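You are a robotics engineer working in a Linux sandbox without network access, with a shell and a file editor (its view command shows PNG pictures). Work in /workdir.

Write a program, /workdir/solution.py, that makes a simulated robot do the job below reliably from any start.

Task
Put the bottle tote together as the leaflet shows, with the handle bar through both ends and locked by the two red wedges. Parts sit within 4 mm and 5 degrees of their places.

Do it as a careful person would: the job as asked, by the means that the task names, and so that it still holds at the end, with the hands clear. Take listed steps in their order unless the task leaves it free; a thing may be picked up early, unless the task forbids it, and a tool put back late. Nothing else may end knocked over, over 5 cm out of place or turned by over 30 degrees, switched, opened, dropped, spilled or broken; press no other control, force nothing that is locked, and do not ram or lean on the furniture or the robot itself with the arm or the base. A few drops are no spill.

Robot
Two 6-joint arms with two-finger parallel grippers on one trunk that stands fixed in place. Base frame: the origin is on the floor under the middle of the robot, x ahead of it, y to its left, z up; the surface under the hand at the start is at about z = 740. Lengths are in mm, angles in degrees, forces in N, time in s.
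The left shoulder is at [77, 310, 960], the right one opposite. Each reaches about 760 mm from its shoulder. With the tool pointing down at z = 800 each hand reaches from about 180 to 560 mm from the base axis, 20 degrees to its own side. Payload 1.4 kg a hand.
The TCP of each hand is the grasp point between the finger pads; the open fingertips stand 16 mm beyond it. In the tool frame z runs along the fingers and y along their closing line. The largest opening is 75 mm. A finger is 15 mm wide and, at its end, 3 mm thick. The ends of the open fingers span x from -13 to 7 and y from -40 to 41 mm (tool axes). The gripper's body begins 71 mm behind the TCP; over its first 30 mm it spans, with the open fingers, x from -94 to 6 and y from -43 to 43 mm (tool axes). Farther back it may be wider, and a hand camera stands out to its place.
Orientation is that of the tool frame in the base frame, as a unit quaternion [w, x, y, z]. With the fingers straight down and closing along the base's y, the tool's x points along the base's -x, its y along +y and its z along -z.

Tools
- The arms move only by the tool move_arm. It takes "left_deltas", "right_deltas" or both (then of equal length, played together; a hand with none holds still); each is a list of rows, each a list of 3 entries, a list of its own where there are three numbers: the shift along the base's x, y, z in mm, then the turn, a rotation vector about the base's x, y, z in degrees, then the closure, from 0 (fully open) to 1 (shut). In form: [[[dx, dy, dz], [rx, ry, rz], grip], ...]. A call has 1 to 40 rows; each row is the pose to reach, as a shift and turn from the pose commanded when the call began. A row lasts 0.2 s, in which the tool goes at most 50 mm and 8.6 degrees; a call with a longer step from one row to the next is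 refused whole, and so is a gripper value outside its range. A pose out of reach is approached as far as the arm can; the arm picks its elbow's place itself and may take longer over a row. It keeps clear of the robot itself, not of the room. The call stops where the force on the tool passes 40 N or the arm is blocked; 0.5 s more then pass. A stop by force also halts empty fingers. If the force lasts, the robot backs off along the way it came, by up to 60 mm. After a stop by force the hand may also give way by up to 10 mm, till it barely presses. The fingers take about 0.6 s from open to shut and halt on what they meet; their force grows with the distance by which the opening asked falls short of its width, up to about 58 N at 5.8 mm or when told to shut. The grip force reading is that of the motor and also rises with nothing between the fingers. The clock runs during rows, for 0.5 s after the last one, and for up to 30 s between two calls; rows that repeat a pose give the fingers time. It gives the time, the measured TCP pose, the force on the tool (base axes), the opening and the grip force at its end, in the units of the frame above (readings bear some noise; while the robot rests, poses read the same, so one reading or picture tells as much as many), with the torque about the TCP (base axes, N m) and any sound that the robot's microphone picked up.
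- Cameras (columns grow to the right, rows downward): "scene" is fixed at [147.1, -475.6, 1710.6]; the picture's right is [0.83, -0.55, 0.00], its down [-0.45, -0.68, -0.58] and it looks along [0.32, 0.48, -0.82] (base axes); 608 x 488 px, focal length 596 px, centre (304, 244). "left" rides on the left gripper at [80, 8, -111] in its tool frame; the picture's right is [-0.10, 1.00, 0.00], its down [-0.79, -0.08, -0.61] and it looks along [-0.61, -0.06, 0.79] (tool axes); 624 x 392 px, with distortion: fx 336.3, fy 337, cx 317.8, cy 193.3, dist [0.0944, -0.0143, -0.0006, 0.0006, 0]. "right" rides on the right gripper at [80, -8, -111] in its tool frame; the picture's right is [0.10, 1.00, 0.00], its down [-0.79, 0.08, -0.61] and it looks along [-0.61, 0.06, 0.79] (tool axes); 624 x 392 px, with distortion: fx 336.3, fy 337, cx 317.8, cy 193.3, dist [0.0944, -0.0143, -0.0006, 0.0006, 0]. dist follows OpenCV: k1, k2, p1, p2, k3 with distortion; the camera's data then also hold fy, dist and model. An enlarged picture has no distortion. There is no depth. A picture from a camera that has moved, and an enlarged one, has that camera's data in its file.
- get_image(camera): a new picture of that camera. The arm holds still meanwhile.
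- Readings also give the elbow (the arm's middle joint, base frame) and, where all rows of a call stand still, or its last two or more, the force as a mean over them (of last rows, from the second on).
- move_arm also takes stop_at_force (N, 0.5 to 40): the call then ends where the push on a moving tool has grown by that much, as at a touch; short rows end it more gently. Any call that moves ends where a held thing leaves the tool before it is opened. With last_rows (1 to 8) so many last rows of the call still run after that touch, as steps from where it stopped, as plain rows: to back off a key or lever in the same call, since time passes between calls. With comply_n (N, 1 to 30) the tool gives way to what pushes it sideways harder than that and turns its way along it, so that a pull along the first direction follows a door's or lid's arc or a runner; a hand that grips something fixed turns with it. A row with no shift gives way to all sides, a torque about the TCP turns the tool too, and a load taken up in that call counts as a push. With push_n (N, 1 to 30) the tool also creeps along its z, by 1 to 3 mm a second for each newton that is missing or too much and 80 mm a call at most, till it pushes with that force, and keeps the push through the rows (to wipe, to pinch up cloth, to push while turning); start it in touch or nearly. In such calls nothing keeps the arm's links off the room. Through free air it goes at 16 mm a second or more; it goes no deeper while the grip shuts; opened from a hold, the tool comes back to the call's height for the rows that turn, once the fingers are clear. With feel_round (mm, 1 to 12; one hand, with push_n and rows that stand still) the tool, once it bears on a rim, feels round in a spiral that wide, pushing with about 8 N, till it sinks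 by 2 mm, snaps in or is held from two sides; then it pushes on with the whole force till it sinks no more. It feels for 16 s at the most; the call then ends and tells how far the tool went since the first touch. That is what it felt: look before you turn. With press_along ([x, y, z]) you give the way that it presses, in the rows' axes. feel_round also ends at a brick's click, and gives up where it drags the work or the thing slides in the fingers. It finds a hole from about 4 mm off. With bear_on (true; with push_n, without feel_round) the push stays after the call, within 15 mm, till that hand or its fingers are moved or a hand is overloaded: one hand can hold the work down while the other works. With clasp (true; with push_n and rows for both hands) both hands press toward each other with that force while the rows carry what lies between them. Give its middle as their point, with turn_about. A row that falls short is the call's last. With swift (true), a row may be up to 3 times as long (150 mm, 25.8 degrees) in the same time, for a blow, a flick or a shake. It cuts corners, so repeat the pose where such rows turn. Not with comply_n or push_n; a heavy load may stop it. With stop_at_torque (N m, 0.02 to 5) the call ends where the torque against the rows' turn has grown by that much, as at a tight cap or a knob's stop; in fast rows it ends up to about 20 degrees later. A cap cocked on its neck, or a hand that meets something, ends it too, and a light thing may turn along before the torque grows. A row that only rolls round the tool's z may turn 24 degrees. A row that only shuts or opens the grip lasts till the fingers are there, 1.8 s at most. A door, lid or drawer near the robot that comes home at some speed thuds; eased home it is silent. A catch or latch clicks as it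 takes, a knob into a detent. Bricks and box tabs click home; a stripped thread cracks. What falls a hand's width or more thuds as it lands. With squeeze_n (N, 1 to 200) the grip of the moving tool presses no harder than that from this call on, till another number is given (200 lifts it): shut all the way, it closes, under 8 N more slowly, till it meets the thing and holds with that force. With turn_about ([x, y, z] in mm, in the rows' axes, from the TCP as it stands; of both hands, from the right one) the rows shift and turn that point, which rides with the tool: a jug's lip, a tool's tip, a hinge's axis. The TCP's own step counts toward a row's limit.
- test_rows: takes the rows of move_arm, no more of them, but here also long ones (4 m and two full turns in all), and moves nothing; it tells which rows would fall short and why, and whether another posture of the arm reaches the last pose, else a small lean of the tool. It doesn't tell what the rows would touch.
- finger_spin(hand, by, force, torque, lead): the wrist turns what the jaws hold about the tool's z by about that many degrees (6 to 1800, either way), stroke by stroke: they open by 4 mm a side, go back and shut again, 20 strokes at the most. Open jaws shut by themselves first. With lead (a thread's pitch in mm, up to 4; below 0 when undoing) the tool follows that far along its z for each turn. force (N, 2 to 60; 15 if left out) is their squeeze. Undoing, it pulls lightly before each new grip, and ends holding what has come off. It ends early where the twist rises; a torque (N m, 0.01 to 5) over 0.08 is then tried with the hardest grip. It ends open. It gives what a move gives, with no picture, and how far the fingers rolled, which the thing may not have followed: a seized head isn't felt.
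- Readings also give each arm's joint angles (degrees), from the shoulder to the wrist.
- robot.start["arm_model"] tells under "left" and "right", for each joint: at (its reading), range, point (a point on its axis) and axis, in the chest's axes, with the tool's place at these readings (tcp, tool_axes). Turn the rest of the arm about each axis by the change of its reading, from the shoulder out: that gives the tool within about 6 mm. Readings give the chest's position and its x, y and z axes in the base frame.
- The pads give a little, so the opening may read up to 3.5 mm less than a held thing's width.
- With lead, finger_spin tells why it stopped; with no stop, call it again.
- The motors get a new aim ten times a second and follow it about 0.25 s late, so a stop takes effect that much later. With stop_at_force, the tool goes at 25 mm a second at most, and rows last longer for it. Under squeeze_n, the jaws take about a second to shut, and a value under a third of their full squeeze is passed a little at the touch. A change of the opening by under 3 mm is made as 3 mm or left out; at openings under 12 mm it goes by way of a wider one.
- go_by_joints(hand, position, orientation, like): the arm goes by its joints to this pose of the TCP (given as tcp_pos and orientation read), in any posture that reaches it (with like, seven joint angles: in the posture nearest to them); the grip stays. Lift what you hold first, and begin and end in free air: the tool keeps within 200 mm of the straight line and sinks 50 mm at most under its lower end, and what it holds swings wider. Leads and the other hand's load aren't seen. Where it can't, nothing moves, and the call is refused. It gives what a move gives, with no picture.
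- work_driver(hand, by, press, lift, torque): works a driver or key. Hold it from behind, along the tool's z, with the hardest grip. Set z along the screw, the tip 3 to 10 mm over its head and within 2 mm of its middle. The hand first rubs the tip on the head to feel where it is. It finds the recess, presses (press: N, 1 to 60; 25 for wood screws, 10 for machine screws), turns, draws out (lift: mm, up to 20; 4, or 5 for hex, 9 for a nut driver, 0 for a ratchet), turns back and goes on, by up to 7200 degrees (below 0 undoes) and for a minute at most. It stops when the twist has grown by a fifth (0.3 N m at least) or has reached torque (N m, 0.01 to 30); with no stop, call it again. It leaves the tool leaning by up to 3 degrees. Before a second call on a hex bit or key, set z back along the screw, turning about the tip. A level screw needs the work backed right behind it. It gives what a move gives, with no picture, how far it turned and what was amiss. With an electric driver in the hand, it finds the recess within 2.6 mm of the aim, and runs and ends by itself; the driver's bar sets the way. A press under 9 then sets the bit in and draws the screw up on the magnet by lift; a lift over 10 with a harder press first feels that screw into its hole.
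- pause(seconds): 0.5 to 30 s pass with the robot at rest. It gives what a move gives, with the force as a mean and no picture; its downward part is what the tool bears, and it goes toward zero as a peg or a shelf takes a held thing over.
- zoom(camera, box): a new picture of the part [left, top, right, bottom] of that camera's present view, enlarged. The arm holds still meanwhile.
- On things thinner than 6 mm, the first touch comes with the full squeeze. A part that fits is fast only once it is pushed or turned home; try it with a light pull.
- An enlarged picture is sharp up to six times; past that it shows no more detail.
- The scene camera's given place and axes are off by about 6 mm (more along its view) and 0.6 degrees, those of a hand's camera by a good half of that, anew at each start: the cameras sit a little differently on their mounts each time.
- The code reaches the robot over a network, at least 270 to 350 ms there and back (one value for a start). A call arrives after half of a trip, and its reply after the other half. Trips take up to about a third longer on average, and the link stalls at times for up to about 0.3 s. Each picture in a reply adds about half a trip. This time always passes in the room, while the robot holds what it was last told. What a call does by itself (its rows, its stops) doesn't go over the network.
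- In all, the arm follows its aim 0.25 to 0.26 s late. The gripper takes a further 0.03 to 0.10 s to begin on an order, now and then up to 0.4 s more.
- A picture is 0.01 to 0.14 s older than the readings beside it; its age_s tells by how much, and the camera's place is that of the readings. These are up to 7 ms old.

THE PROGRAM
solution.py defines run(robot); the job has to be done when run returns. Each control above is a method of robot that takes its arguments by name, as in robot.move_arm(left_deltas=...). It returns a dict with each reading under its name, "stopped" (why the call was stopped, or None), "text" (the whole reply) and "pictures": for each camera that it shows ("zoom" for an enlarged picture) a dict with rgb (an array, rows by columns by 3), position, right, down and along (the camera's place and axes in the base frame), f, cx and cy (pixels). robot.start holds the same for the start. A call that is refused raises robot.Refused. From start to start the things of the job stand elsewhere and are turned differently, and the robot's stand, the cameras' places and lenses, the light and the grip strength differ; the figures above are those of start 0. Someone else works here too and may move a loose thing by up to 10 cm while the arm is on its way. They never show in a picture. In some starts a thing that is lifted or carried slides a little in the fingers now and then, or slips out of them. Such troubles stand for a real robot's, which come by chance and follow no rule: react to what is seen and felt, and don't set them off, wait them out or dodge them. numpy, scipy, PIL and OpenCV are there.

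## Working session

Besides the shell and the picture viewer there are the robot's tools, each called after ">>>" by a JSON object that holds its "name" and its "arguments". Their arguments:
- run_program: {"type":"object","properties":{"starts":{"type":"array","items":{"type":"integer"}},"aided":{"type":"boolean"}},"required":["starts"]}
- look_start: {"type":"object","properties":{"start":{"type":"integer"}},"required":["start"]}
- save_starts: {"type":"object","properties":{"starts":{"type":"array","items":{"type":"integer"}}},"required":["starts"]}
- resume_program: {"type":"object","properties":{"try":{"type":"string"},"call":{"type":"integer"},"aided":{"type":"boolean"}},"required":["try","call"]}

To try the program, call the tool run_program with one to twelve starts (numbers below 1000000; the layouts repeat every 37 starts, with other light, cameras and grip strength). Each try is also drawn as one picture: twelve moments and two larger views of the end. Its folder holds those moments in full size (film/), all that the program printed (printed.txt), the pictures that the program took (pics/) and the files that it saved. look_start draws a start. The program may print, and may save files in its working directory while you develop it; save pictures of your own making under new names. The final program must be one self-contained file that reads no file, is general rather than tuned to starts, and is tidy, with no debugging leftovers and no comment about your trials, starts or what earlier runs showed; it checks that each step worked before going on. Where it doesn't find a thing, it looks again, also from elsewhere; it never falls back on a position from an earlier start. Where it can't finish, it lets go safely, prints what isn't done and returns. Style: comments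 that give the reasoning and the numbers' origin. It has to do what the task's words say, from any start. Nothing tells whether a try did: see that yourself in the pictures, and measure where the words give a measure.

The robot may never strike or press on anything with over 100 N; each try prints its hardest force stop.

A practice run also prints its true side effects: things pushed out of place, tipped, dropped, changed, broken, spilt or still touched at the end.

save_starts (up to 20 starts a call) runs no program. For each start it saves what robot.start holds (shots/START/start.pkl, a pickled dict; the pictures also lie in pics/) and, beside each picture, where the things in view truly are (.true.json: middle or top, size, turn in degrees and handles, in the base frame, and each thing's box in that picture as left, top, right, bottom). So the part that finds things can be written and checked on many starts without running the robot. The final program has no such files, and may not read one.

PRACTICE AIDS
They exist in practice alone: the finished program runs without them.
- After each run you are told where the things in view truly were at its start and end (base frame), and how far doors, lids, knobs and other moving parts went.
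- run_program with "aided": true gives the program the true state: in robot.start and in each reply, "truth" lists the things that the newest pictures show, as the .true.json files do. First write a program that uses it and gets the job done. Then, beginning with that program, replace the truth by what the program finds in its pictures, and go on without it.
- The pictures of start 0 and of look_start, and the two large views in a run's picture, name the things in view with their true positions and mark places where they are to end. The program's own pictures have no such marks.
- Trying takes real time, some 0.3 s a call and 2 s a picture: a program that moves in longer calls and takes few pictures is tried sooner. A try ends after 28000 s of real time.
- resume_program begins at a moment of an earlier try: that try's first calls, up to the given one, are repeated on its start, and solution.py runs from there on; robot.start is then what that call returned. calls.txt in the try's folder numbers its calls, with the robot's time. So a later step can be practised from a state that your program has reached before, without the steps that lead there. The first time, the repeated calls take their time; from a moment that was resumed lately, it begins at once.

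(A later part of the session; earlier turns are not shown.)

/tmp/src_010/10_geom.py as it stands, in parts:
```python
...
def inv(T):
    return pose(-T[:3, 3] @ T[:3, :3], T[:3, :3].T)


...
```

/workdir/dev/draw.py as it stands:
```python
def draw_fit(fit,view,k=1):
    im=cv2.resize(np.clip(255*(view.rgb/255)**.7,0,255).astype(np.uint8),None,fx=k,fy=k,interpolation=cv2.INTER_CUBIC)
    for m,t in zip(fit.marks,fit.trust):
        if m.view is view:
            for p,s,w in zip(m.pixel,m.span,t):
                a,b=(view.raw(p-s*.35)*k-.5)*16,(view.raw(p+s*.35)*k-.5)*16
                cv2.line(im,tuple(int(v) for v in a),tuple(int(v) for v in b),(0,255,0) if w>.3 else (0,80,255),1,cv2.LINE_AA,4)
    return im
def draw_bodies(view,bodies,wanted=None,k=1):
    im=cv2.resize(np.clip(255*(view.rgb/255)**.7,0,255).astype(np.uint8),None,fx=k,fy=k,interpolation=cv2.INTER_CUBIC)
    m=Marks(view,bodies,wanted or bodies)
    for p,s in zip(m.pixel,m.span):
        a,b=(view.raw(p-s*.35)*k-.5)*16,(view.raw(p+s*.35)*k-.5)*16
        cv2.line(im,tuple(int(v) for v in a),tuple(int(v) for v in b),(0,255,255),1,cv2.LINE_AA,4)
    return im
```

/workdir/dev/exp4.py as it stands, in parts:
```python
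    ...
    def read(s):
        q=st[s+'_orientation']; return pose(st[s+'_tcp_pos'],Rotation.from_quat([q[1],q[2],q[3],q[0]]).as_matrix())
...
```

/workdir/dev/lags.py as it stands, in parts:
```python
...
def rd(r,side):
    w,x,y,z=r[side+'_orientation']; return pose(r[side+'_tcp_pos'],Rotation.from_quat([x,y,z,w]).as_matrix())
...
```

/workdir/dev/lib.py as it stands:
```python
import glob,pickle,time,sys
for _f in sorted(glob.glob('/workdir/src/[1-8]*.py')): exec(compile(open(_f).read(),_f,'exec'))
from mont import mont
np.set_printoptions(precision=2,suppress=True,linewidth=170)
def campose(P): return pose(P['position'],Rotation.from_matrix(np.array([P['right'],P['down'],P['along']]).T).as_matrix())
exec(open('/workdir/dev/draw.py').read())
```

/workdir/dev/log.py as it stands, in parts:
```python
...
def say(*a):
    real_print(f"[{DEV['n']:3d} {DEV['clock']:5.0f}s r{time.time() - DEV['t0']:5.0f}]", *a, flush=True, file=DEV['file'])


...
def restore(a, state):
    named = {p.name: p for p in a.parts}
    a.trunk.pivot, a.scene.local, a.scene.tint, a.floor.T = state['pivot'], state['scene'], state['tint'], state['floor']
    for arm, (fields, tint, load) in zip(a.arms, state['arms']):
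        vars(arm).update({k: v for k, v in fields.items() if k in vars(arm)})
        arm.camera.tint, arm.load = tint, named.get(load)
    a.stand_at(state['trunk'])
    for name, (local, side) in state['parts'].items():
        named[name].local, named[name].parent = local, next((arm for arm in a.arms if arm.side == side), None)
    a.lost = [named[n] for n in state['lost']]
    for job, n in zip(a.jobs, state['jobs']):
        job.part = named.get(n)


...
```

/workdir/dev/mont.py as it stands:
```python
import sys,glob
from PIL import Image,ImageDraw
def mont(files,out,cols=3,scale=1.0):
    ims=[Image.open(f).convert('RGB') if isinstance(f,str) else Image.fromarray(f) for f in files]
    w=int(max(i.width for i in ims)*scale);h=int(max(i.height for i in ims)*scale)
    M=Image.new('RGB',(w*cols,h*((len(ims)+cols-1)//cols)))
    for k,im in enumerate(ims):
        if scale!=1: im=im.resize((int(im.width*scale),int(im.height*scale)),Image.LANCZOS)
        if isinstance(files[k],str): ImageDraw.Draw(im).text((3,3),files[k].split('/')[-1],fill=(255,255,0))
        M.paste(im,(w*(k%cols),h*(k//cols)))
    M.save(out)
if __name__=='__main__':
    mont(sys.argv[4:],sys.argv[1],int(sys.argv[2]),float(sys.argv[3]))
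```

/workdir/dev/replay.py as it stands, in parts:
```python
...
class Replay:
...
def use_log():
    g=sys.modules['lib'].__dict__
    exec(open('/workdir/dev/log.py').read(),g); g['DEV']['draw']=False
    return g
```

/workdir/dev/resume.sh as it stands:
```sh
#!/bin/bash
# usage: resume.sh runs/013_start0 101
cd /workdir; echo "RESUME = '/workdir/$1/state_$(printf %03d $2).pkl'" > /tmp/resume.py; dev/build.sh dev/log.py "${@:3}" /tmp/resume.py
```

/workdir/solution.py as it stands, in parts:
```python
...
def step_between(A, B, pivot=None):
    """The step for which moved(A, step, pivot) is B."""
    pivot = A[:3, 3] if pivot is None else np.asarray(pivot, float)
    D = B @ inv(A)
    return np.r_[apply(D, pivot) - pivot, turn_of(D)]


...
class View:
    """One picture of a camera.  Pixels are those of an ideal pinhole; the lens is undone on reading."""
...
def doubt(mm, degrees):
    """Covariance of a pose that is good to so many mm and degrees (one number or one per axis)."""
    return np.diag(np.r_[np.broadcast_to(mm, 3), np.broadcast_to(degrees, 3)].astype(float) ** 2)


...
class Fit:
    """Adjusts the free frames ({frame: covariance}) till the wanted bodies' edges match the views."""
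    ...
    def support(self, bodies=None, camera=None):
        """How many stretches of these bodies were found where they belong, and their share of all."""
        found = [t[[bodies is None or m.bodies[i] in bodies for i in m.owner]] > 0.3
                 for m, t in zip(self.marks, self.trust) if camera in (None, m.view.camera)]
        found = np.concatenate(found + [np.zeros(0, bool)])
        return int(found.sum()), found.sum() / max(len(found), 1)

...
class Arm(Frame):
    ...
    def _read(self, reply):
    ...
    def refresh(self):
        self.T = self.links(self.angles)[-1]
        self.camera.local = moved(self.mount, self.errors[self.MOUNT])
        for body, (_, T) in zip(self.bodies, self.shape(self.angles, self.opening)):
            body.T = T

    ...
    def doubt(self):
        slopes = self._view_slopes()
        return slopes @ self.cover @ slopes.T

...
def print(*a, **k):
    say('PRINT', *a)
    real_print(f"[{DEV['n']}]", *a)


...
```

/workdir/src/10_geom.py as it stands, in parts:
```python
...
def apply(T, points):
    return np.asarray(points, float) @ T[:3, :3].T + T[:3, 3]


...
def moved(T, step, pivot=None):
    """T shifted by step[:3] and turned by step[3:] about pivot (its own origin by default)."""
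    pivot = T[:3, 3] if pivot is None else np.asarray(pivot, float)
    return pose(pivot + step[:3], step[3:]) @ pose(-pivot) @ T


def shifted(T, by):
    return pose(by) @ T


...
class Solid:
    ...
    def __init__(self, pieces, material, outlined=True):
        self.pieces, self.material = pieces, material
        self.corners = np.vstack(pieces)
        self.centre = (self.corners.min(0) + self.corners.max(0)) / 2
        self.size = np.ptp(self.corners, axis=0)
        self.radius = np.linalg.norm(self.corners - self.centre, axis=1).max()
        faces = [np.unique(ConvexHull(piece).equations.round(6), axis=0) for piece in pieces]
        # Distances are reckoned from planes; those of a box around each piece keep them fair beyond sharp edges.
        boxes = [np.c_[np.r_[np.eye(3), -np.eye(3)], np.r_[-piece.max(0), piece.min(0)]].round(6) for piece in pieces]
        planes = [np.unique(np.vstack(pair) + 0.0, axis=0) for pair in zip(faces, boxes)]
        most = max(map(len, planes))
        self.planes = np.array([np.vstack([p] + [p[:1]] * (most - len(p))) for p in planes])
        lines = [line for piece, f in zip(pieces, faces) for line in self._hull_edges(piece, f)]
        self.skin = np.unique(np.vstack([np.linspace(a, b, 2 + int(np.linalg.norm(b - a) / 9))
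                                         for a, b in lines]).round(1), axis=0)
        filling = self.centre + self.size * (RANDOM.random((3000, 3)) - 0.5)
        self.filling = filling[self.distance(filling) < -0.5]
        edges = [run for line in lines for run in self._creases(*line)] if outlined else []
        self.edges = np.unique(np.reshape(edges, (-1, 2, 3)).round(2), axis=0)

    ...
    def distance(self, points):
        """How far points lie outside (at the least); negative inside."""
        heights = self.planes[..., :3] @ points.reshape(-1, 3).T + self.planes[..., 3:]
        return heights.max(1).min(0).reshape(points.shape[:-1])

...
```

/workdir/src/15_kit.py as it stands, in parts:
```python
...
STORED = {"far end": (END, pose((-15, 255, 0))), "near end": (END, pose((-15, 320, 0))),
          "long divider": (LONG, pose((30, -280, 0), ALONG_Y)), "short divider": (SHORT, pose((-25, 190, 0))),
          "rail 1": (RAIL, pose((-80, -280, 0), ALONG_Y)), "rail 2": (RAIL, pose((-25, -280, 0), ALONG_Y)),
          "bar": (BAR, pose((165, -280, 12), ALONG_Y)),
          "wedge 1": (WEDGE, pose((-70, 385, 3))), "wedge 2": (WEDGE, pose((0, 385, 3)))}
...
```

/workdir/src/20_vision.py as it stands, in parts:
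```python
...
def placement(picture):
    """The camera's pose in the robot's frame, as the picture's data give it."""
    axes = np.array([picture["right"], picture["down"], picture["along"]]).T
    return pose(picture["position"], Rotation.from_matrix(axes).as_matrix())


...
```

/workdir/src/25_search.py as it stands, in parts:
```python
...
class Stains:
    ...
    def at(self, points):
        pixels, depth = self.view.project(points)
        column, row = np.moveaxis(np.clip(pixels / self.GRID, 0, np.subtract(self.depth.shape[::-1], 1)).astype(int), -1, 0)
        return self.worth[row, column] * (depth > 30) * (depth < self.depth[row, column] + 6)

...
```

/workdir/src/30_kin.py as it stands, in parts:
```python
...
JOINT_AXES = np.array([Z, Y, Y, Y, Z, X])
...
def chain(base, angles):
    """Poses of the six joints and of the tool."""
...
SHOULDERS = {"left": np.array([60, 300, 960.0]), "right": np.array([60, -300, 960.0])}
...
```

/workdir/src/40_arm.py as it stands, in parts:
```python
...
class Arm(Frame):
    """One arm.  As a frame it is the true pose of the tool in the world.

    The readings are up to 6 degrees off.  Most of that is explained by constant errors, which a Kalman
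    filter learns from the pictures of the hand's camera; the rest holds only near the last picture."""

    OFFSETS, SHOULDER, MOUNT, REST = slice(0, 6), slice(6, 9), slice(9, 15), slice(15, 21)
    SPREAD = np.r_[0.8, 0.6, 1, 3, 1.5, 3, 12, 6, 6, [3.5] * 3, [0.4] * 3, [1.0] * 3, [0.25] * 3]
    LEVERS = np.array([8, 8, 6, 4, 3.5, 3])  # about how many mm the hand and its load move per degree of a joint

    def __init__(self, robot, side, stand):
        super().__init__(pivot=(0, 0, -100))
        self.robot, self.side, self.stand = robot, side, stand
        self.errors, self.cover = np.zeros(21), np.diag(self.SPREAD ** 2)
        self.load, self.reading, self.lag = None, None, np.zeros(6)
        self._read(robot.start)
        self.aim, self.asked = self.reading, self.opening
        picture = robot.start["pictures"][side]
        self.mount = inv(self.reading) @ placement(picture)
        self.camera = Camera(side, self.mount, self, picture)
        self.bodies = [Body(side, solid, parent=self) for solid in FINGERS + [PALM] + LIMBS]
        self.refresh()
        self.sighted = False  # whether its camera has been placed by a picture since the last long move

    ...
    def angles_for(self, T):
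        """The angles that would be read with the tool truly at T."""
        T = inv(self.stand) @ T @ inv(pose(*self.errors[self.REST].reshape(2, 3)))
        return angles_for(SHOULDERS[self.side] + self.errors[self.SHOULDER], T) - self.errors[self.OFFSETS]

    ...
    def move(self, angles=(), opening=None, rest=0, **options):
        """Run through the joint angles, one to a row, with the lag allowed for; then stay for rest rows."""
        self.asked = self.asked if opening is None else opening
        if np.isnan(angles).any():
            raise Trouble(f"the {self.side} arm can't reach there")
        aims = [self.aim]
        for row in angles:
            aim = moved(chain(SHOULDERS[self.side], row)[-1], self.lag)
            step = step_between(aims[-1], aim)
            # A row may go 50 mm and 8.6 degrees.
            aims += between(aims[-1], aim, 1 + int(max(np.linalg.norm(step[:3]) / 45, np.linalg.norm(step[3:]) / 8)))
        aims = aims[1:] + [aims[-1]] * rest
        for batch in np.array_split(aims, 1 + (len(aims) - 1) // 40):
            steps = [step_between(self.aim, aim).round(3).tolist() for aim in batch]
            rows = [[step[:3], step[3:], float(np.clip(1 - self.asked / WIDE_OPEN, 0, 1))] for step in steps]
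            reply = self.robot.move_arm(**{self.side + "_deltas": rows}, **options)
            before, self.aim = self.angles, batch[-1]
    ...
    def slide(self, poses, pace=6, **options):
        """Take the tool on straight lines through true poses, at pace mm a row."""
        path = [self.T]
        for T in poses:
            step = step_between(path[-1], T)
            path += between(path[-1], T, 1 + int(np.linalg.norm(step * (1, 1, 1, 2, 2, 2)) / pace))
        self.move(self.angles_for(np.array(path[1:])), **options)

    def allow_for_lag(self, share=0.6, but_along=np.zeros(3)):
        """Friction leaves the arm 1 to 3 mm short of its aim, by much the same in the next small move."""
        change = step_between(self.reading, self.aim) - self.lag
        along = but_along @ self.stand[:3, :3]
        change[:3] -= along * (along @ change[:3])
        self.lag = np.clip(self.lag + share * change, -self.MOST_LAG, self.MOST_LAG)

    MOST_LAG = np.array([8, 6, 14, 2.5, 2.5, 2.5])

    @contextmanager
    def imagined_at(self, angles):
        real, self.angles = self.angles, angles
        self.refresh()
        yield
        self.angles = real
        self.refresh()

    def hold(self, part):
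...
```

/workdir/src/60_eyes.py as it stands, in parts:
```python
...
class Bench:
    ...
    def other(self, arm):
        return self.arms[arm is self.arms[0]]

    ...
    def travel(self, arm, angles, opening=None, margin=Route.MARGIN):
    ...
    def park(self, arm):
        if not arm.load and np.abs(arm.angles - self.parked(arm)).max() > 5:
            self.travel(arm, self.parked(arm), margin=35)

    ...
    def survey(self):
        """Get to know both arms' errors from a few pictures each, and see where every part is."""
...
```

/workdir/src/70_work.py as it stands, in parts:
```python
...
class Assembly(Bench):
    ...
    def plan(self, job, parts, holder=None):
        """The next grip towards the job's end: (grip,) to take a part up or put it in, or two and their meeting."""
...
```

View /workdir/runs/014_start0/L583.jpg

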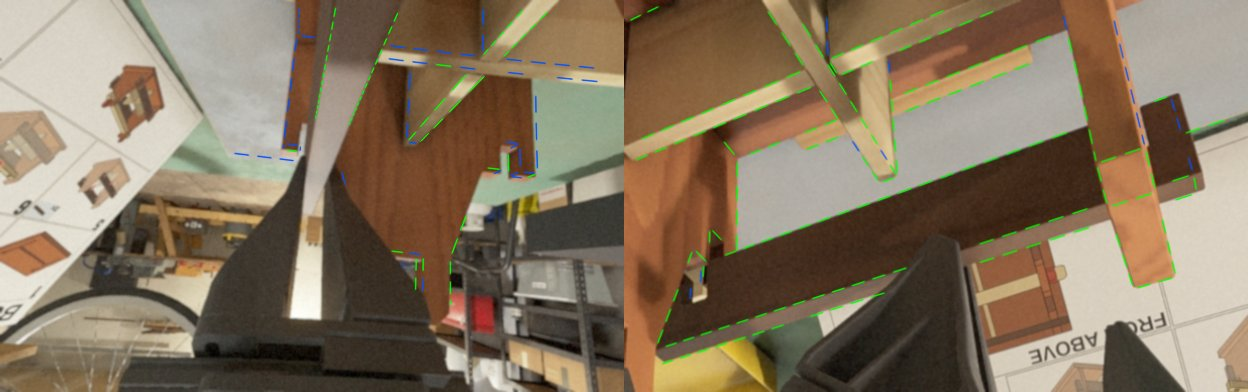

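View /workdir/runs/014_start0/L614.jpg

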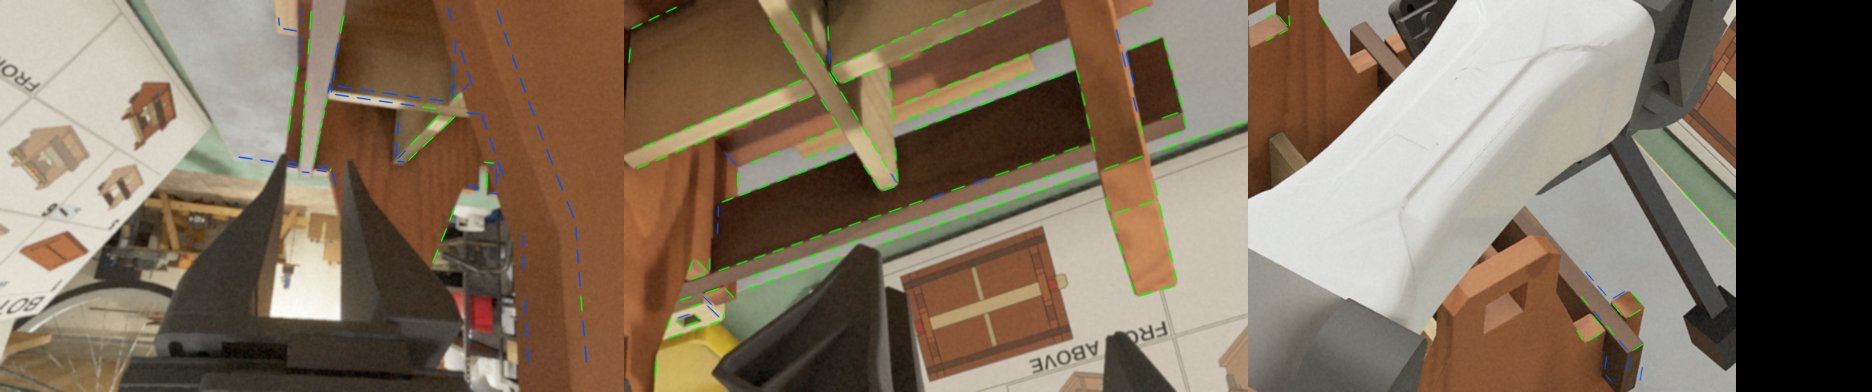

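View /workdir/runs/014_start0/L569.jpg

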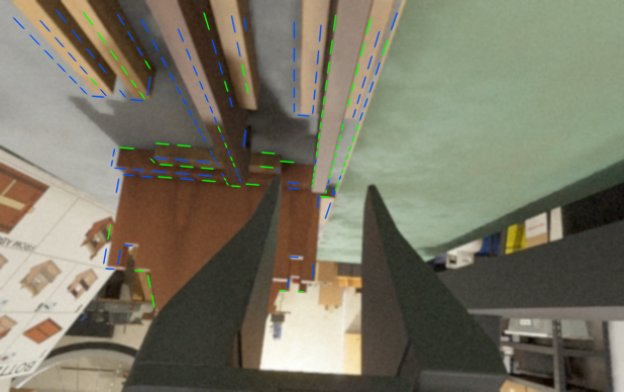

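```bash
cd /workdir && cp solution.py /tmp/sol_014.py && cat > dev/camdata.py <<'E'
"""camera poses fitted with a wide prior for all whole hand pictures of a run"""
from replay import *
from lags import rd
g=use_log()
def camdata(folder):
    R=Replay(folder); log=R.log
    states={int(f[-7:-4]):pickle.load(open(f,'rb')) for f in glob.glob(folder+'/state_*.pkl')}
    a=g['Assembly'](R); p=0; out=[]; last={}
    for k,(n,kw,r) in enumerate(log):
        if k==0: continue
        if n=='move_arm': rr=r
        for c,P in r['pictures'].items():
            f=R.files[p]; p+=1
            cam=kw['camera']
            if cam=='scene' or P['f']>520: continue
            ks=[s for s in states if s<k]; st=states[max(ks) if ks else min(states)]
            g['restore'](a,st)
            for arm in a.arms: arm._read(rr); arm.refresh()
            arm=a.arms[cam=='right']
            if cam in last and np.abs(last[cam]-arm.angles).max()<4: continue
            last[cam]=arm.angles
            view=View(arm.camera,dict(P,rgb=np.array(Image.open(f).convert('RGB'))),a.robot_bodies)
            steady=[b for b in a.bodies if b.parent is None]
            best=(0,)
            for mm,deg in ((3,.6),(6,1.5),(6,1.5),(10,2.5)):
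                arm.refresh()
                Fit([view],a.bodies,{arm:doubt(mm,deg)},steady)
                fit=Fit([view],a.bodies,{arm:doubt(5,1)},steady)
                cnt,share=fit.support()
                if cnt*share>best[0]: best=(cnt*share,cnt,share,arm.camera.T,fit.cover,arm.T)
            arm.refresh()
            load=arm.load if arm.opening<22 else None
            out.append(dict(k=k,side=cam,q=arm.angles,load=load and (load.name,load.local),cnt=best[1],share=best[2],cam=best[3],cover=best[4],stand=a.trunk.T,mount=arm.mount,op=arm.opening))
            print(k,cam[0],arm.angles.round(),load and load.name,best[1],round(best[2],2),step_between(arm.T,best[5],arm.centre).round(1),flush=True)
    pickle.dump(out,open('/tmp/cam_%s.pkl'%folder.split('/')[-1],'wb'))
for f in sys.argv[1:]: camdata(f)
E
time python3 dev/camdata.py runs/014_start0
```

```text
3 l [ -2.  11.  -1.  67. -15. -81.] None 135 0.87 [-0.  -0.3  1.3  0.3  0.1  0.2]
5 l [-48.  27.  11.  67.  53.  52.] None 149 0.81 [-0.4 -0.3 -0.3  0.  -0.2  0.1]
7 l [-33.  29. -29.  80.   4.  97.] None 124 0.79 [-0.8 -1.9  0.2  0.3  0.  -0.2]
10 l [ 51.  43.  -0.  79. -58. -99.] None 124 0.78 [ 0.2  0.3 -0.6 -0.2 -0.3  0. ]
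13 l [-49.  52. -23.  77.  46. 110.] None 132 0.84 [ 1.6 -0.3 -1.1  0.2 -0.1  0.3]
17 r [  1.  17. -10.  76.  11. -58.] None 181 0.87 [-0.3  0.1  1.8 -0.2  0.1 -0.3]
19 r [-53.  19.  35.  44.  62.  35.] None 143 0.86 [ 0.9 -0.6  0.1  0.2 -0.4  0.1]
21 r [ 56.  24.  -9.  67. -29.  77.] None 223 0.79 [-0.7 -0.5 -2.1 -0.3 -0.2  0.1]
23 r [ 35.  26.  10.  58. -40. -92.] None 138 0.83 [-0.7  1.4 -0.5 -0.1 -0.3 -0.1]
26 r [  1.  -2.  68. -27.  20.  93.] None 140 0.62 [-0.4 -1.  -0.7  0.  -0.2  0.1]
32 l [-12. -23.  62. -10.  10.  -6.] None 68 0.84 [-3.8  0.5 -1.5  0.   0.2 -0.3]
41 l [-55.  38. -12.  21.  44. -35.] far end 28 0.97 [-1.3  0.8 -2.8  1.   0.1 -0.3]
43 r [-12.   8.  46.   5.  57.  78.] None 108 0.75 [-0.2 -0.9  0.5 -0.3  0.  -0.2]
53 l [-55.  38.  -9.  15.  45. -36.] far end 32 0.94 [-1.3  0.2 -3.3  1.   0.2 -0.3]
63 l [-60.  32.  -6.  23.  48. -42.] None 41 0.95 [ 1.6 -2.4 -4.6  1.2 -0.2  0. ]
68 l [  4. -14.  39.  15.  -3.   3.] None 29 0.94 [-2.  -3.7 -0.2 -0.1  0.3  0.3]
78 l [-33.  13.  12.  21.  23. -22.] near end 13 0.87 [-0.7  2.1 -1.3  0.5  0.1 -0.4]
80 r [  9.  34. -22.  69.  53.  81.] None 72 0.71 [ 0.1  0.5 -0.6 -0.6  0.1 -0.2]
90 l [-33.  14.  15.  15.  24. -22.] near end 12 0.92 [ 1.9  2.1 -3.6  0.   0.1 -0.6]
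222 l [-33.  13.  12.  21.  24. -22.] near end 8 0.89 [ 0.4  1.2 -1.2  0.  -0.1 -0.1]
227 l [-33.  14.  15.  17.  23. -22.] near end 22 0.92 [-3.4  7.3 -0.4 -0.3 -0.3 -0.6]
289 l [-33.  14.  17.  12.  24. -22.] near end 14 0.88 [ 1.6  1.7 -1.8 -0.1 -0.1 -0.4]
295 l [-37.   4.  19.  21.  27. -25.] None 13 0.93 [ 1.4 -0.4 -1.1  0.2 -0.1  0.1]
300 r [  4.  39. -19.  68.  -2. -83.] None 226 0.87 [-0.7  3.   1.  -0.3 -0.1  0. ]
310 r [ 48.  29. -10.  64.  -8.   1.] long divider 129 0.57 [-0.7  1.7 -1.2 -0.6  0.1 -0.5]
313 l [  1. -13.  53.  16. -48. -22.] None 114 0.74 [-0.6 -0.7  0.9  0.1 -0.1  0.4]
316 r [ 39.  47. -29.  63.  -6.  -8.] long divider 146 0.85 [-1.4  1.7 -2.1 -0.7  0.1 -0.2]
319 r [ 37.  57. -42.  71.  -3. -50.] long divider 97 0.89 [-1.2  0.6 -2.5 -0.3 -0.   0.3]
333 r [ 37.  56. -52.  81.  -3. -50.] None 109 0.84 [ 0.4  0.4 -2.4 -0.6  0.2 -0.2]
339 l [-24.   1.  49.   2.  15. -18.] None 181 0.83 [ 0.6  1.   0.5 -0.   0.1 -0.3]
350 l [-44.  29.  -3.  33.  26. -36.] short divider 111 0.76 [-0.6  0.3 -1.9  0.3  0.1 -0. ]
352 r [ 69. -27.  59.  14. -41. -33.] None 105 0.59 [-0.4 -0.3 -0.6 -0.5 -0.   0. ]
364 l [-43.  30.  -0.  27.  24. -35.] short divider 110 0.73 [-0.7 -0.2 -1.9  0.3 -0.  -0.6]
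369 l [-43.  32.   4.  22.  24. -35.] short divider 106 0.84 [-0.9 -0.5 -2.7  0.3 -0.4 -0.5]
527 l [-44.  29.  -3.  33.  25. -36.] short divider 119 0.79 [-0.6  2.1  0.6 -0.2  0.4 -0.8]
529 r [ 53. -29.  49.  25. -21. -15.] None 89 0.74 [-0.  -1.2 -1.7  0.4 -0.1 -0.4]
541 l [-44.  30.   0.  27.  26. -36.] short divider 127 0.85 [-0.5 -0.9  0.1  0.1  0.3 -0. ]
546 l [-43.  32.   4.  22.  25. -36.] short divider 109 0.83 [-1.1  0.  -0.2  0.1 -0.1 -0.3]
556 l [-44.  36.   7.  16.  25. -36.] short divider 72 0.83 [-0.8 -0.9  1.8  0.5  0.9  0.6]
564 l [-47.  27.  10.  23.  27. -39.] None 109 0.68 [ 1.  -0.1  0.3  0.3  0.2  0.4]
569 r [ -13.   25.   18.   56.   38. -103.] None 169 0.94 [ 4.   2.3  1.2  0.1 -0.1 -0.1]
578 r [ 28.  57. -51.  58.  31. -54.] rail 1 64 0.81 [-0.4 -0.8  0.2 -0.9  0.1 -0. ]
580 l [-40.  13. -14.  64.   9. -18.] None 175 0.88 [-1.3 -1.8 -0.5  0.3 -0.1  0.1]
589 r [ 27.  57. -45.  52.  33. -53.] rail 1 71 0.87 [ 1.2 -0.1  0.1 -0.7  0.8  0.5]
607 r [ 27.  57. -39.  47.  32. -53.] rail 1 75 0.89 [ 1.7 -0.5 -0.2 -0.5  0.7  0.5]
612 r [ 25.  52. -38.  52.  33. -56.] None 60 0.86 [ 1.5 -1.2  0.6 -0.6  0.9  0.2]
617 r [ -11.   35.    3.   60.   38. -101.] None 167 0.82 [ 1.2  0.   0.1 -0.  -0.4 -0.3]
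626 r [ 28.  56. -49.  57.  31. -53.] rail 2 63 0.82 [-0.2 -1.5 -0.2 -0.8  0.1 -0.2]
628 l [-17.  13. -12.  63. -22.  -6.] None 114 0.86 [-1.4  0.1  1.9  0.3  0.1  0.3]
657 r [ 27.  56. -45.  52.  33. -53.] rail 2 67 0.8 [-0.7  0.2 -0.3 -0.7  0.3  0.2]
700 r [ 27.  54. -40.  48.  34. -53.] rail 2 61 0.76 [-0.7 -0.9  1.2 -0.8 -0.   0.1]
750 r [ 26.  58. -53.  59.  37. -53.] rail 2 61 0.78 [-0.3  1.6  1.7 -1.7  0.2  0. ]
752 l [-10.  -7.  28.  31. -31.  -4.] None 85 0.82 [-0.3  1.  -0.7  0.1 -0.1  0.2]
769 r [ 26.  58. -49.  54.  37. -53.] rail 2 64 0.81 [ 0.8 -1.4 -0.3 -0.6  0.5  0. ]
828 r [ 26.  56. -44.  51.  38. -53.] rail 2 66 0.82 [ 1.4 -2.2 -0.4 -0.6  0.6 -0.1]
864 r [ 26.  57. -51.  58.  38. -53.] rail 2 62 0.84 [ 0.5  0.5  0.1 -0.3  0.1  0.1]
874 r [ 26.  57. -46.  53.  38. -53.] rail 2 71 0.86 [-0.   0.3 -0.1 -0.1  0.2  0.2]
877 r [ 26.  58. -50.  56.  39. -53.] rail 2 67 0.84 [-0.2  0.8  0.  -0.2  0.1  0.1]
892 r [ 26.  57. -46.  53.  39. -53.] rail 2 64 0.83 [-0.7  0.7 -0.1 -0.1  0.1  0.2]
real	0m41.925s
user	1m18.981s
sys	0m0.395s
```

```bash
cd /workdir && cat > /tmp/c.py <<'E'
import sys; sys.path.insert(0,'/workdir/dev')
from lags import *
log=pickle.load(open('runs/014_start0/log.pkl','rb'))
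print([k for k in log[3][2]]); print(log[38][2]['text'][:900])
D={}
for k,(n,kw,r) in enumerate(log):
    if n=='move_arm': base=r; side='left' if 'left_deltas' in kw else 'right'; i=0; prev=r
    elif k>2:
        i+=1; D.setdefault(i,[]).append(np.r_[step_between(rd(base,side),rd(r,side)),np.abs(step_between(rd(prev,side),rd(r,side))[:3]).max()]); prev=r
for i in D: print(i,len(D[i]),np.sqrt((np.array(D[i])**2).mean(0)),np.abs(D[i]).max(0))
E
python3 /tmp/c.py
```

```text
['stopped', 'text', 'taken', 'truth', 'pictures']
clock: 134.2
left_tcp_pos: [437.3, 254.5, 933.1]
left_orientation: [0.492, 0.005, 0.871, 0.0]
left_force: [-0.2, -0.1, -2.0]
left_torque: [0.0, 0.04, 0.0]
left_opening: 11.6
left_grasp_force: 58.1
left_joint angles: [9.9, -8.8, 0.0, 142.4, -12.1, 98.2, 4.7]
left_elbow: [39.9, 304.0, 1221.1]
right_tcp_pos: [184.4, -532.6, 1039.9]
right_orientation: [0.076, 0.512, 0.854, -0.042]
right_force: [0.5, -0.2, 0.0]
right_torque: [0.0, -0.01, -0.02]
right_opening: 74.9
right_grasp_force: 0.0
right_joint angles: [-62.1, 0.2, 0.0, 89.8, 80.1, 89.6, -0.2]
right_elbow: [70.0, -317.9, 1224.0]
left joints allow a turn about the tool's z of: [120.0, -110.0]
chest position: [-0.1, -0.1, 960.1]
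chest axes: [[1.0, 0.0, 0.0], [0.0, 1.0, 0.0], [0.0, 0.0, 1.0]]Traceback (most recent call last):
  File "/tmp/c.py", line 9, in <module>
    i+=1; D.setdefault(i,[]).append(np.r_[step_between(rd(base,side),rd(r,side)),np.abs(step_between(rd(prev,side),rd(r,side))[:3]).max()]); prev=r
                                                                     ~~^^^^^^^^
  File "/workdir/dev/lags.py", line 4, in rd
    w,x,y,z=r[side+'_orientation']; return pose(r[side+'_tcp_pos'],Rotation.from_quat([x,y,z,w]).as_matrix())
            ~^^^^^^^^^^^^^^^^^^^^^
KeyError: 'left_orientation'
```

```bash
cd /workdir && cat > /tmp/c.py <<'E'
import sys; sys.path.insert(0,'/workdir/dev')
from lags import *
log=pickle.load(open('runs/014_start0/log.pkl','rb'))
mount={s:inv(rd(log[0][2],s))@placement(log[0][2]['pictures'][s]) for s in ('left','right')}
D={}
for k,(n,kw,r) in enumerate(log):
    if n=='move_arm': base=r; side='left' if 'left_deltas' in kw else 'right'; i=0; prev=rd(r,side)
    elif k>2:
        i+=1
        if kw['camera']==side:
            P=list(r['pictures'].values())[0]
            T=placement(P)@inv(mount[side])
            D.setdefault((i,n),[]).append(np.r_[step_between(rd(base,side),T),np.abs(step_between(prev,T)[:3]).max()]); prev=T
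for i in D: print(i,len(D[i]),np.sqrt((np.array(D[i])**2).mean(0)),np.abs(D[i]).max(0))
print({k:v for k,v in P.items() if k!='rgb'})
E
python3 /tmp/c.py
```

```text
(1, 'get_image') 143 [1.25 0.73 0.62 0.1  0.06 0.07 1.27] [2.96 2.13 1.06 0.2  0.17 0.17 2.96]
(1, 'zoom') 44 [0.91 0.31 0.6  0.11 0.05 0.07 0.94] [1.86 0.73 0.93 0.2  0.11 0.15 1.86]
(2, 'zoom') 7 [0.51 0.37 0.43 0.09 0.09 0.05 0.63] [0.9  0.56 0.81 0.15 0.16 0.07 0.9 ]
(3, 'get_image') 7 [0.51 0.37 0.41 0.09 0.09 0.05 0.04] [0.9  0.55 0.81 0.15 0.16 0.07 0.1 ]
(2, 'get_image') 36 [0.81 0.28 0.61 0.11 0.05 0.07 0.06] [1.38 0.48 1.03 0.17 0.11 0.15 0.11]
(3, 'zoom') 3 [0.49 0.63 0.36 0.1  0.07 0.02 0.7 ] [0.75 0.81 0.59 0.14 0.12 0.04 0.81]
(4, 'get_image') 3 [0.49 0.63 0.36 0.11 0.07 0.02 0.01] [0.75 0.82 0.59 0.14 0.12 0.04 0.01]
{'position': array([ 540.4, -117.3,  922.4]), 'right': array([-1.  , -0.02, -0.09]), 'down': array([-0.09,  0.11,  0.99]), 'along': array([-0.01,  0.99, -0.12]), 'f': 336.3, 'cx': 317.8, 'cy': 193.3, 'fy': 337.0, 'dist': array([ 0.09, -0.01, -0.  ,  0.  ,  0.  ]), 'model': 'radial', 'age_s': 0.025}
```

```bash
cd /workdir && cat >> /tmp/c.py <<'E'
for k,(n,kw,r) in enumerate(log[:130]):
    if n=='move_arm': base=r; side='left' if 'left_deltas' in kw else 'right'
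    elif k>2 and kw['camera']!='scene':
        s=kw['camera']; P=list(r['pictures'].values())[0]
        print(k,s,s==side,n,step_between(mount[s],inv(rd(base,s))@placement(P)), (angles_for(SHOULDERS[s],placement(P)@inv(mount[s]))-angles_for(SHOULDERS[s],rd(base,s))))
print(mount, base['left_orientation'], P['right'].tolist(), P['position'].tolist())
E
python3 /tmp/c.py | tail -n +9 | cut -c1-170
```

```text
3 left True get_image [-0.69  1.51 -0.41 -0.07  0.05 -0.07] [ 0.18 -0.29  0.4   0.01 -0.08  0.13]
5 left True get_image [-1.92 -0.52 -1.16 -0.18 -0.08 -0.06] [-0.35  0.21 -0.11  0.03 -0.04 -0.36]
7 left True get_image [-2.2  -0.12 -0.41 -0.12  0.02 -0.02] [-0.31 -0.17  0.24 -0.16  0.06 -0.32]
10 left True get_image [-2.57  0.76 -0.74 -0.09 -0.05 -0.19] [ 0.3  -0.18  0.56  0.19  0.19  0.43]
13 left True get_image [-2.11  0.54 -0.93 -0.12  0.04 -0.15] [-0.28  0.02  0.21 -0.13 -0.08 -0.41]
17 right True get_image [-0.15  1.25 -0.24  0.    0.03 -0.02] [ 0.13 -0.24  0.27 -0.04 -0.05  0.1 ]
19 right True get_image [-0.22  1.23  0.19 -0.16 -0.13 -0.01] [ 0.06 -0.09 -0.1  -0.33  0.06  0.48]
21 right True get_image [-1.07 -0.25 -0.22 -0.01 -0.04 -0.11] [-0.11  0.   -0.18  0.1  -0.02 -0.24]
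23 right True get_image [-0.15  1.58  0.46 -0.14  0.08 -0.01] [-0.04 -0.23  0.46 -0.09 -0.09  0.05]
26 right True get_image [-0.8   0.99  0.1  -0.07 -0.11 -0.08] [-0.19 -0.05 -0.22  0.25  0.04 -0.18]
32 left True zoom [ 0.19  0.16 -1.57  0.07 -0.09 -0.19] [ 0.08 -0.61  0.2   0.31 -0.13 -0.13]
41 left False get_image [ 0.01  0.3  -0.89  0.05 -0.   -0.12] [-0.03 -0.25  0.3  -0.07 -0.02 -0.13]
42 right True zoom [-0.18  1.1  -0.2   0.05 -0.1  -0.11] [-0.05  0.02 -0.36  0.44 -0.09 -0.22]
43 right True get_image [-0.24  1.03 -0.16  0.05 -0.1  -0.11] [-0.05  0.04 -0.35  0.42 -0.08 -0.22]
46 left True get_image [ 0.18  0.12 -1.15 -0.03  0.   -0.07] [-0.09 -0.2   0.22  0.07  0.08 -0.18]
47 right False zoom [-0.1   0.81 -0.15 -0.14 -0.16 -0.03] [-0.06 -0.08 -0.09 -0.07 -0.09  0.14]
53 left True get_image [-0.03 -0.02 -1.48 -0.06  0.09 -0.13] [-0.09 -0.19  0.1   0.3   0.06 -0.33]
54 right False zoom [-0.1   0.81 -0.15 -0.12 -0.13 -0.01] [-0.06 -0.06 -0.1  -0.03 -0.08  0.12]
57 left True get_image [ 0.2   0.1  -1.3  -0.02 -0.04 -0.12] [-0.1  -0.26  0.32 -0.02  0.11 -0.2 ]
58 right False zoom [-0.08  0.95 -0.15 -0.1  -0.12 -0.  ] [-0.05 -0.05 -0.14  0.02 -0.07  0.11]
63 left True get_image [ 0.53  0.11 -0.94 -0.   -0.11 -0.1 ] [-0.12 -0.22  0.33 -0.13  0.15 -0.16]
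64 right False zoom [-0.2   0.92 -0.18 -0.03 -0.11 -0.05] [-0.06 -0.   -0.23  0.21 -0.07 -0.06]
68 left True zoom [ 0.13  0.25 -1.31  0.03 -0.01 -0.15] [ 0.15 -0.28  0.03  0.25 -0.15 -0.05]
78 left False get_image [ 0.23  0.12 -1.28  0.   -0.01 -0.12] [-0.04 -0.27  0.18  0.1   0.03 -0.14]
79 right True zoom [-0.16  0.21  0.44 -0.06 -0.16 -0.11] [ 0.01  0.05 -0.09 -0.12 -0.16  0.02]
80 right True get_image [-0.16  0.21  0.44 -0.06 -0.16 -0.11] [ 0.01  0.05 -0.08 -0.12 -0.15  0.02]
83 left True get_image [ 0.02  0.35 -1.08  0.08  0.   -0.12] [ 0.02 -0.27  0.18  0.05 -0.09 -0.09]
84 right False zoom [-0.49  0.09  0.26 -0.15 -0.02  0.02] [-0.02 -0.07  0.23 -0.39  0.    0.19]
90 left True get_image [ 0.21  0.15 -0.85  0.   -0.05 -0.12] [-0.02 -0.24  0.21 -0.02  0.03 -0.11]
91 right False zoom [-0.24  0.18  0.5  -0.03 -0.14 -0.12] [ 0.02  0.08 -0.11 -0.08 -0.14 -0.02]
94 left True get_image [ 0.19 -0.29 -1.03 -0.08  0.04 -0.15] [-0.07 -0.15  0.06  0.19  0.11 -0.23]
95 right False zoom [-0.29  0.16  0.42 -0.02 -0.13 -0.12] [ 0.01  0.09 -0.12 -0.05 -0.13 -0.05]
101 left True get_image [ 0.22  0.32 -1.27  0.1  -0.   -0.16] [ 0.01 -0.33  0.27  0.01 -0.1  -0.14]
102 right False zoom [-0.33  0.25  0.42 -0.   -0.12 -0.11] [ 0.01  0.13 -0.17  0.   -0.12 -0.07]
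105 left True get_image [ 0.1   0.25 -1.16  0.08 -0.08 -0.05] [-0.04 -0.31  0.24 -0.03 -0.02 -0.03]
106 right False zoom [-0.33  0.25  0.42  0.   -0.12 -0.1 ] [ 0.01  0.13 -0.17  0.01 -0.12 -0.07]
111 left True get_image [ 0.44  0.01 -1.   -0.05 -0.1  -0.1 ] [-0.08 -0.28  0.28 -0.06  0.14 -0.12]
112 right False zoom [-0.22  0.15  0.44 -0.1  -0.09 -0.04] [ 0.01 -0.02  0.09 -0.28 -0.08  0.14]
115 left True get_image [ 0.12  0.25 -1.06 -0.02  0.02 -0.13] [-0.   -0.23  0.15  0.11  0.02 -0.14]
116 right False zoom [-0.3   0.13  0.49 -0.1  -0.08 -0.03] [ 0.02 -0.02  0.11 -0.29 -0.07  0.14]
121 left True get_image [-0.2   0.56 -1.23  0.14 -0.   -0.08] [ 0.05 -0.31  0.19  0.05 -0.16 -0.02]
122 right False zoom [-0.25  0.13  0.22 -0.08 -0.08 -0.02] [-0.01 -0.01  0.05 -0.18 -0.06  0.08]
125 left True get_image [-0.11  0.11 -1.25  0.13  0.05 -0.16] [ 0.01 -0.26  0.12  0.13 -0.15 -0.14]
126 right False zoom [-0.33  0.11  0.27 -0.08 -0.08 -0.02] [-0.01 -0.    0.07 -0.19 -0.06  0.08]
{'left': array([[  -0.1 ,   -0.79,   -0.61,   81.49],
       [   1.  ,   -0.08,   -0.06,    7.31],
       [   0.  ,   -0.61,    0.79, -110.11],
       [   0.  ,    0.  ,    0.  ,    1.  ]]), 'right': array([[   0.1 ,   -0.79,   -0.61,   81.1 ],
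       [   1.  ,    0.08,    0.06,   -8.59],
       [   0.  ,   -0.61,    0.79, -112.08],
       [   0.  ,    0.  ,    0.  ,    1.  ]])} [0.429, 0.002, 0.903, -0.006] [0.8968, 0.2844, 0.3389] [434.4, -125.2, 1169.8]
```

```bash
cd /workdir && cat > dev/errfit.py <<'E'
from lib import *
from scipy.optimize import least_squares
GIVE=np.array([0.8,0.8,0.9,5.5,5.5,5.5])
def volume(s): return len(s.filling)/3000*np.prod(s.size)
def torque(P,pt,upto=6): return np.array([np.cross(pt-P[j][:3,3],Z)@(P[j][:3,:3]@JOINT_AXES[j]) if j<upto else 0 for j in range(6)])/1000
def feats(o):
    P=chain(np.zeros(3),o['q'])
    own=torque(P,apply(P[-1],(-35,0,-110)))*8+torque(P,apply(P[3],(60,0,20)),4)*4+torque(P,apply(P[2],(150,0,50)),3)*10+torque(P,apply(P[1],(0,0,150)),2)*14
    load=np.zeros(6)
    if o['load']:
        s=STORED[o['load'][0]][0]; load=torque(P,apply(P[-1]@o['load'][1],s.filling.mean(0)))*volume(s)*0.6*9.81e-6
    return own,load
for f in sys.argv[1:]:
  for side in SHOULDERS:
    D=[o for o in pickle.load(open(f,'rb')) if o['side']==side and o['cnt']>=25 and o['share']>.55]
    F=[feats(o) for o in D]
    for model in ('const','load','own','own+sign'):
        def res(x,show=False):
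            out=[];dev=[]
            for o,(own,load) in zip(D,F):
                q=o['q']+x[:6]
                if model!='const': q=q-x[15]*GIVE*load
                if 'own' in model: q=q-x[16:22]*own*np.array([1,.1,.1,1,1,1])
                if 'sign' in model: q=q-x[22:28]*np.tanh((own+load)/.1)
                T=o['stand']@chain(SHOULDERS[side]+x[6:9],q)[-1]
                C=T@moved(o['mount'],x[9:15]); s=step_between(C,o['cam'],apply(T,(0,0,-100))); dev.append(s)
                L=np.linalg.cholesky(inv(2*o['cover']+doubt(.7,.15))); out.append(L.T@s)
            if show: return np.array(dev)
            return np.r_[np.concatenate(out),x[:15]/Arm.SPREAD[:15],x[15:]/2]
        r=least_squares(res,np.zeros(28),loss='soft_l1'); d=res(r.x,True)
        good=np.array([o['cnt']>60 for o in D])
        print(side,model,len(D),'cost %.0f'%r.cost,'rms',np.sqrt((d[good]**2).mean(0)),'\n    ',r.x[:6],r.x[15:][r.x[15:]!=0])
E
python3 dev/errfit.py /tmp/cam_014_start0.pkl
```

```text
left const 23 cost 64 rms [1.18 1.17 0.95 0.22 0.4  0.4 ] 
     [-0.19  0.41 -0.52  1.32  0.56 -0.41] []
left load 23 cost 59 rms [1.03 1.11 0.94 0.22 0.36 0.41] 
     [-0.26  0.27 -0.46  1.34  0.63 -0.5 ] [0.19]
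left own 23 cost 50 rms [0.8  1.07 0.78 0.23 0.26 0.42] 
     [-0.39 -0.52 -0.29  1.18  0.75 -0.65] [ 0.07 -0.    0.66 -0.04  0.59 -0.08 -1.04]
left own+sign 23 cost 47 rms [0.73 1.06 0.8  0.23 0.25 0.4 ] 
     [-0.37 -0.06 -0.01  1.05  0.8  -0.63] [ 0.06  0.    0.75 -0.1   0.47 -1.54 -0.07  0.   -0.65 -0.05  0.14  0.37 -0.29]
right const 30 cost 97 rms [0.85 0.97 1.31 0.43 0.32 0.27] 
     [-0.52  0.11  0.    1.59  1.31 -3.27] []
right load 30 cost 87 rms [0.81 0.85 1.4  0.38 0.25 0.3 ] 
     [-0.59 -0.3   0.16  1.65  1.4  -3.39] [0.87]
right own 30 cost 78 rms [0.86 0.8  1.36 0.37 0.21 0.29] 
     [-0.69 -0.72 -0.26  1.49  1.4  -3.48] [ 0.2  -0.    0.48  0.97  0.63  0.23 -1.3 ]
right own+sign 30 cost 77 rms [0.85 0.81 1.36 0.37 0.21 0.29] 
     [-0.68 -0.07 -0.04  1.49  1.39 -3.47] [ 0.19  0.    0.55  0.94  0.59 -0.03  0.09 -0.   -0.79 -0.15  0.03  0.06 -0.36]
```

```bash
cd /workdir && python3 - <<'E'
s=open('src/10_geom.py').read()
s=s.replace('''        self.filling = filling[self.distance(filling) < -0.5]
''','''        self.filling = filling[self.distance(filling) < -0.5]
        self.weight = self.size.prod() * len(self.filling) / len(filling) * 6e-6  # N, as wood of 0.6 g/cm3
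''')
open('src/10_geom.py','w').write(s)
s=open('src/40_arm.py').read()
s=s.replace("[1.0] * 3, [0.25] * 3]","[1.6] * 3, [0.4] * 3]")
s=s.replace('''per degree of a joint
''','''per degree of a joint
    # Measured between aims and readings: a joint gives by so many degrees per N m of a load, and its friction
    # leaves it so many degrees behind.
    GIVE = np.array([0.8, 0.8, 0.9, 5.5, 5.5, 5.5])
    FRICTION = np.array([0.1, 0.28, 0.3, 0.3, 0.2, 0.2])
''')
s=s.replace("self.load, self.reading, self.lag = None, None, np.zeros(6)","self.load, self.reading = None, None\n        self.drag = np.zeros(6)  # from -1 to 1: the way that each joint last moved\n        self.lag = np.zeros(6)   # by how much the joints fall short beyond what give and friction explain")
s=s.replace('''        for row in angles:
            aim = moved(chain(SHOULDERS[self.side], row)[-1], self.lag)
''','''        for last, row in zip([self.angles, *angles], angles):
            self.drag += (np.sign(row - last) - self.drag) * (1 - np.exp(-np.abs(row - last) / 0.25))
            self.wanted = row
            aim = chain(SHOULDERS[self.side], row + self.sag(row) + self.FRICTION * self.drag + self.lag)[-1]
''')
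a=s.index("    def allow_for_lag"); b=s.index("    @contextmanager")
s=s[:a]+'''    def sag(self, angles):
        """How far the joints give under the load."""
        if not self.load:
            return 0
        poses = chain(np.zeros(3), angles)
        middle = apply(poses[-1] @ self.load.local, self.load.solid.filling.mean(0))
        levers = [np.cross(middle - T[:3, 3], Z) @ T[:3, :3] @ axis for T, axis in zip(poses, JOINT_AXES)]
        return self.GIVE * levers * self.load.solid.weight / 1000

    def allow_for_lag(self, share=0.4):
        """After a move through free air: the next one will fall short in much the same way."""
        self.lag = np.clip(self.lag + share * (self.wanted - self.angles), -0.8, 0.8)

'''+s[b:]
open('src/40_arm.py','w').write(s)
s=open('dev/log.py').read()
s=s.replace("vars(arm).update({k: v for k, v in fields.items() if k in vars(arm)})","vars(arm).update({k: v for k, v in fields.items() if k in vars(arm)}, lag=np.zeros(6))")
open('dev/log.py','w').write(s)
E
cat > dev/exp5.py <<'E'


def assemble(self):
    self.survey()
    holder = next(arm for arm in self.arms if arm.load)
    job = next(j for j in self.jobs if not j.part)
    grip, = self.plan(job, [holder.load], holder)
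    arm, way, part = holder, grip.action.way, holder.load
    self.park(self.other(arm))
    self.travel(arm, arm.angles_for(way.at(way.start) @ grip.grasp))
    base = way.at(way.gates[0] + 14)
    tip = np.zeros(3)
    def go(T, **k):
        arm.slide([T @ inv(part.local)], **k)
        return apply(part.T, tip) - apply(T, tip)
    say('arrival', apply(part.T, tip) - apply(way.at(way.start), tip))
    F0 = Arm.FRICTION.copy()
    for fr, share, pace, rest in ((0, .5, 6, 2), (1, 0, 6, 2), (1, .4, 6, 2), (1, .4, 1.5, 1), (.6, .4, 1.5, 1), (1.3, .4, 1.5, 1), (1, .15, 1.5, 1), (1, .15, .6, 1)):
        Arm.FRICTION = F0 * fr
        arm.lag = np.zeros(6)
        up, down = [], []
        for k in range(7):
            up.append(go(shifted(base, 8 * Z), pace=pace, rest=rest)); arm.allow_for_lag(share)
            down.append(go(base, pace=pace, rest=rest)); arm.allow_for_lag(share)
        up, down = np.array(up[1:]), np.array(down[1:])
        say(fr, share, pace, 'up', up.mean(0), up.std(0), 'down', down.mean(0), down.std(0), 'lag', arm.lag)
    Arm.FRICTION = F0
    # wiggles that die away
    for radius in (1.5, 3):
        errs = []
        for k in range(6):
            go(shifted(base, 8 * Z), pace=3, rest=1)
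            n = 24
            poses = [shifted(base, np.array([r * np.cos(i * np.pi / 4), r * np.sin(i * np.pi / 4), max(0, 8 - i)])) for i, r in enumerate(np.linspace(radius, 0, n))]
            arm.move(arm.angles_for(np.array(poses) @ inv(part.local)), rest=1)
            errs.append(apply(part.T, tip) - apply(base, tip))
        say('wiggle', radius, np.mean(errs, 0), np.std(errs, 0))


Assembly.assemble = assemble
E
ls runs/014_start0/state*; dev/resume.sh runs/014_start0 75 dev/exp5.py
```

```text
runs/014_start0/state_030.pkl
runs/014_start0/state_038.pkl
runs/014_start0/state_065.pkl
runs/014_start0/state_075.pkl
runs/014_start0/state_218.pkl
runs/014_start0/state_297.pkl
runs/014_start0/state_307.pkl
runs/014_start0/state_336.pkl
runs/014_start0/state_346.pkl
runs/014_start0/state_522.pkl
runs/014_start0/state_566.pkl
runs/014_start0/state_575.pkl
runs/014_start0/state_614.pkl
runs/014_start0/state_623.pkl
runs/014_start0/state_746.pkl
runs/014_start0/state_860.pkl
```

>>> {"name": "resume_program", "arguments": {"try": "014_start0", "call": 75, "aided": true}}

```text
start 0: the program ran to its end; ended at 532 s after 137 calls; force stops 0; side effects: wj end is still touched; picture: runs/015_start0/film.png
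truly, at the start (base frame, mm): tote end middle [460.0, 320.0, 849.0], turned 0.0 degrees; tote end middle [460.0, 255.0, 849.0], turned 0.0 degrees; long divider middle [505.0, -280.0, 793.0], turned -90.0 degrees; short divider middle [450.0, 190.0, 789.0], turned 0.0 degrees; side rail middle [395.0, -280.0, 775.0], turned -90.0 degrees; side rail middle [450.0, -280.0, 775.0], turned -90.0 degrees; handle bar middle [640.0, -280.0, 778.0], turned -90.0 degrees; tusk wedge middle [405.0, 385.0, 790.0], turned 0.0 degrees; tusk wedge middle [475.0, 385.0, 790.0], turned 0.0 degrees
truly, at the end (base frame, mm): tote end middle [474.0, 93.0, 878.0], turned 0.0 degrees; tote end middle [474.0, -94.0, 859.0], turned 0.0 degrees; long divider middle [505.0, -280.0, 793.0], turned -90.0 degrees; short divider middle [450.0, 190.0, 789.0], turned 0.0 degrees; side rail middle [395.0, -280.0, 775.0], turned -90.0 degrees; side rail middle [450.0, -280.0, 775.0], turned -90.0 degrees; handle bar middle [640.0, -280.0, 778.0], turned -90.0 degrees; tusk wedge middle [405.0, 385.0, 790.0], turned 0.0 degrees; tusk wedge middle [475.0, 385.0, 790.0], turned 0.0 degrees; tote floor middle [475.0, 0.0, 764.0], turned -90.0 degrees; tote board middle [520.0, 0.0, 764.0], turned -90.0 degrees; tote leaflet middle [788.0, 92.0, 873.0], turned -87.0 degrees
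```

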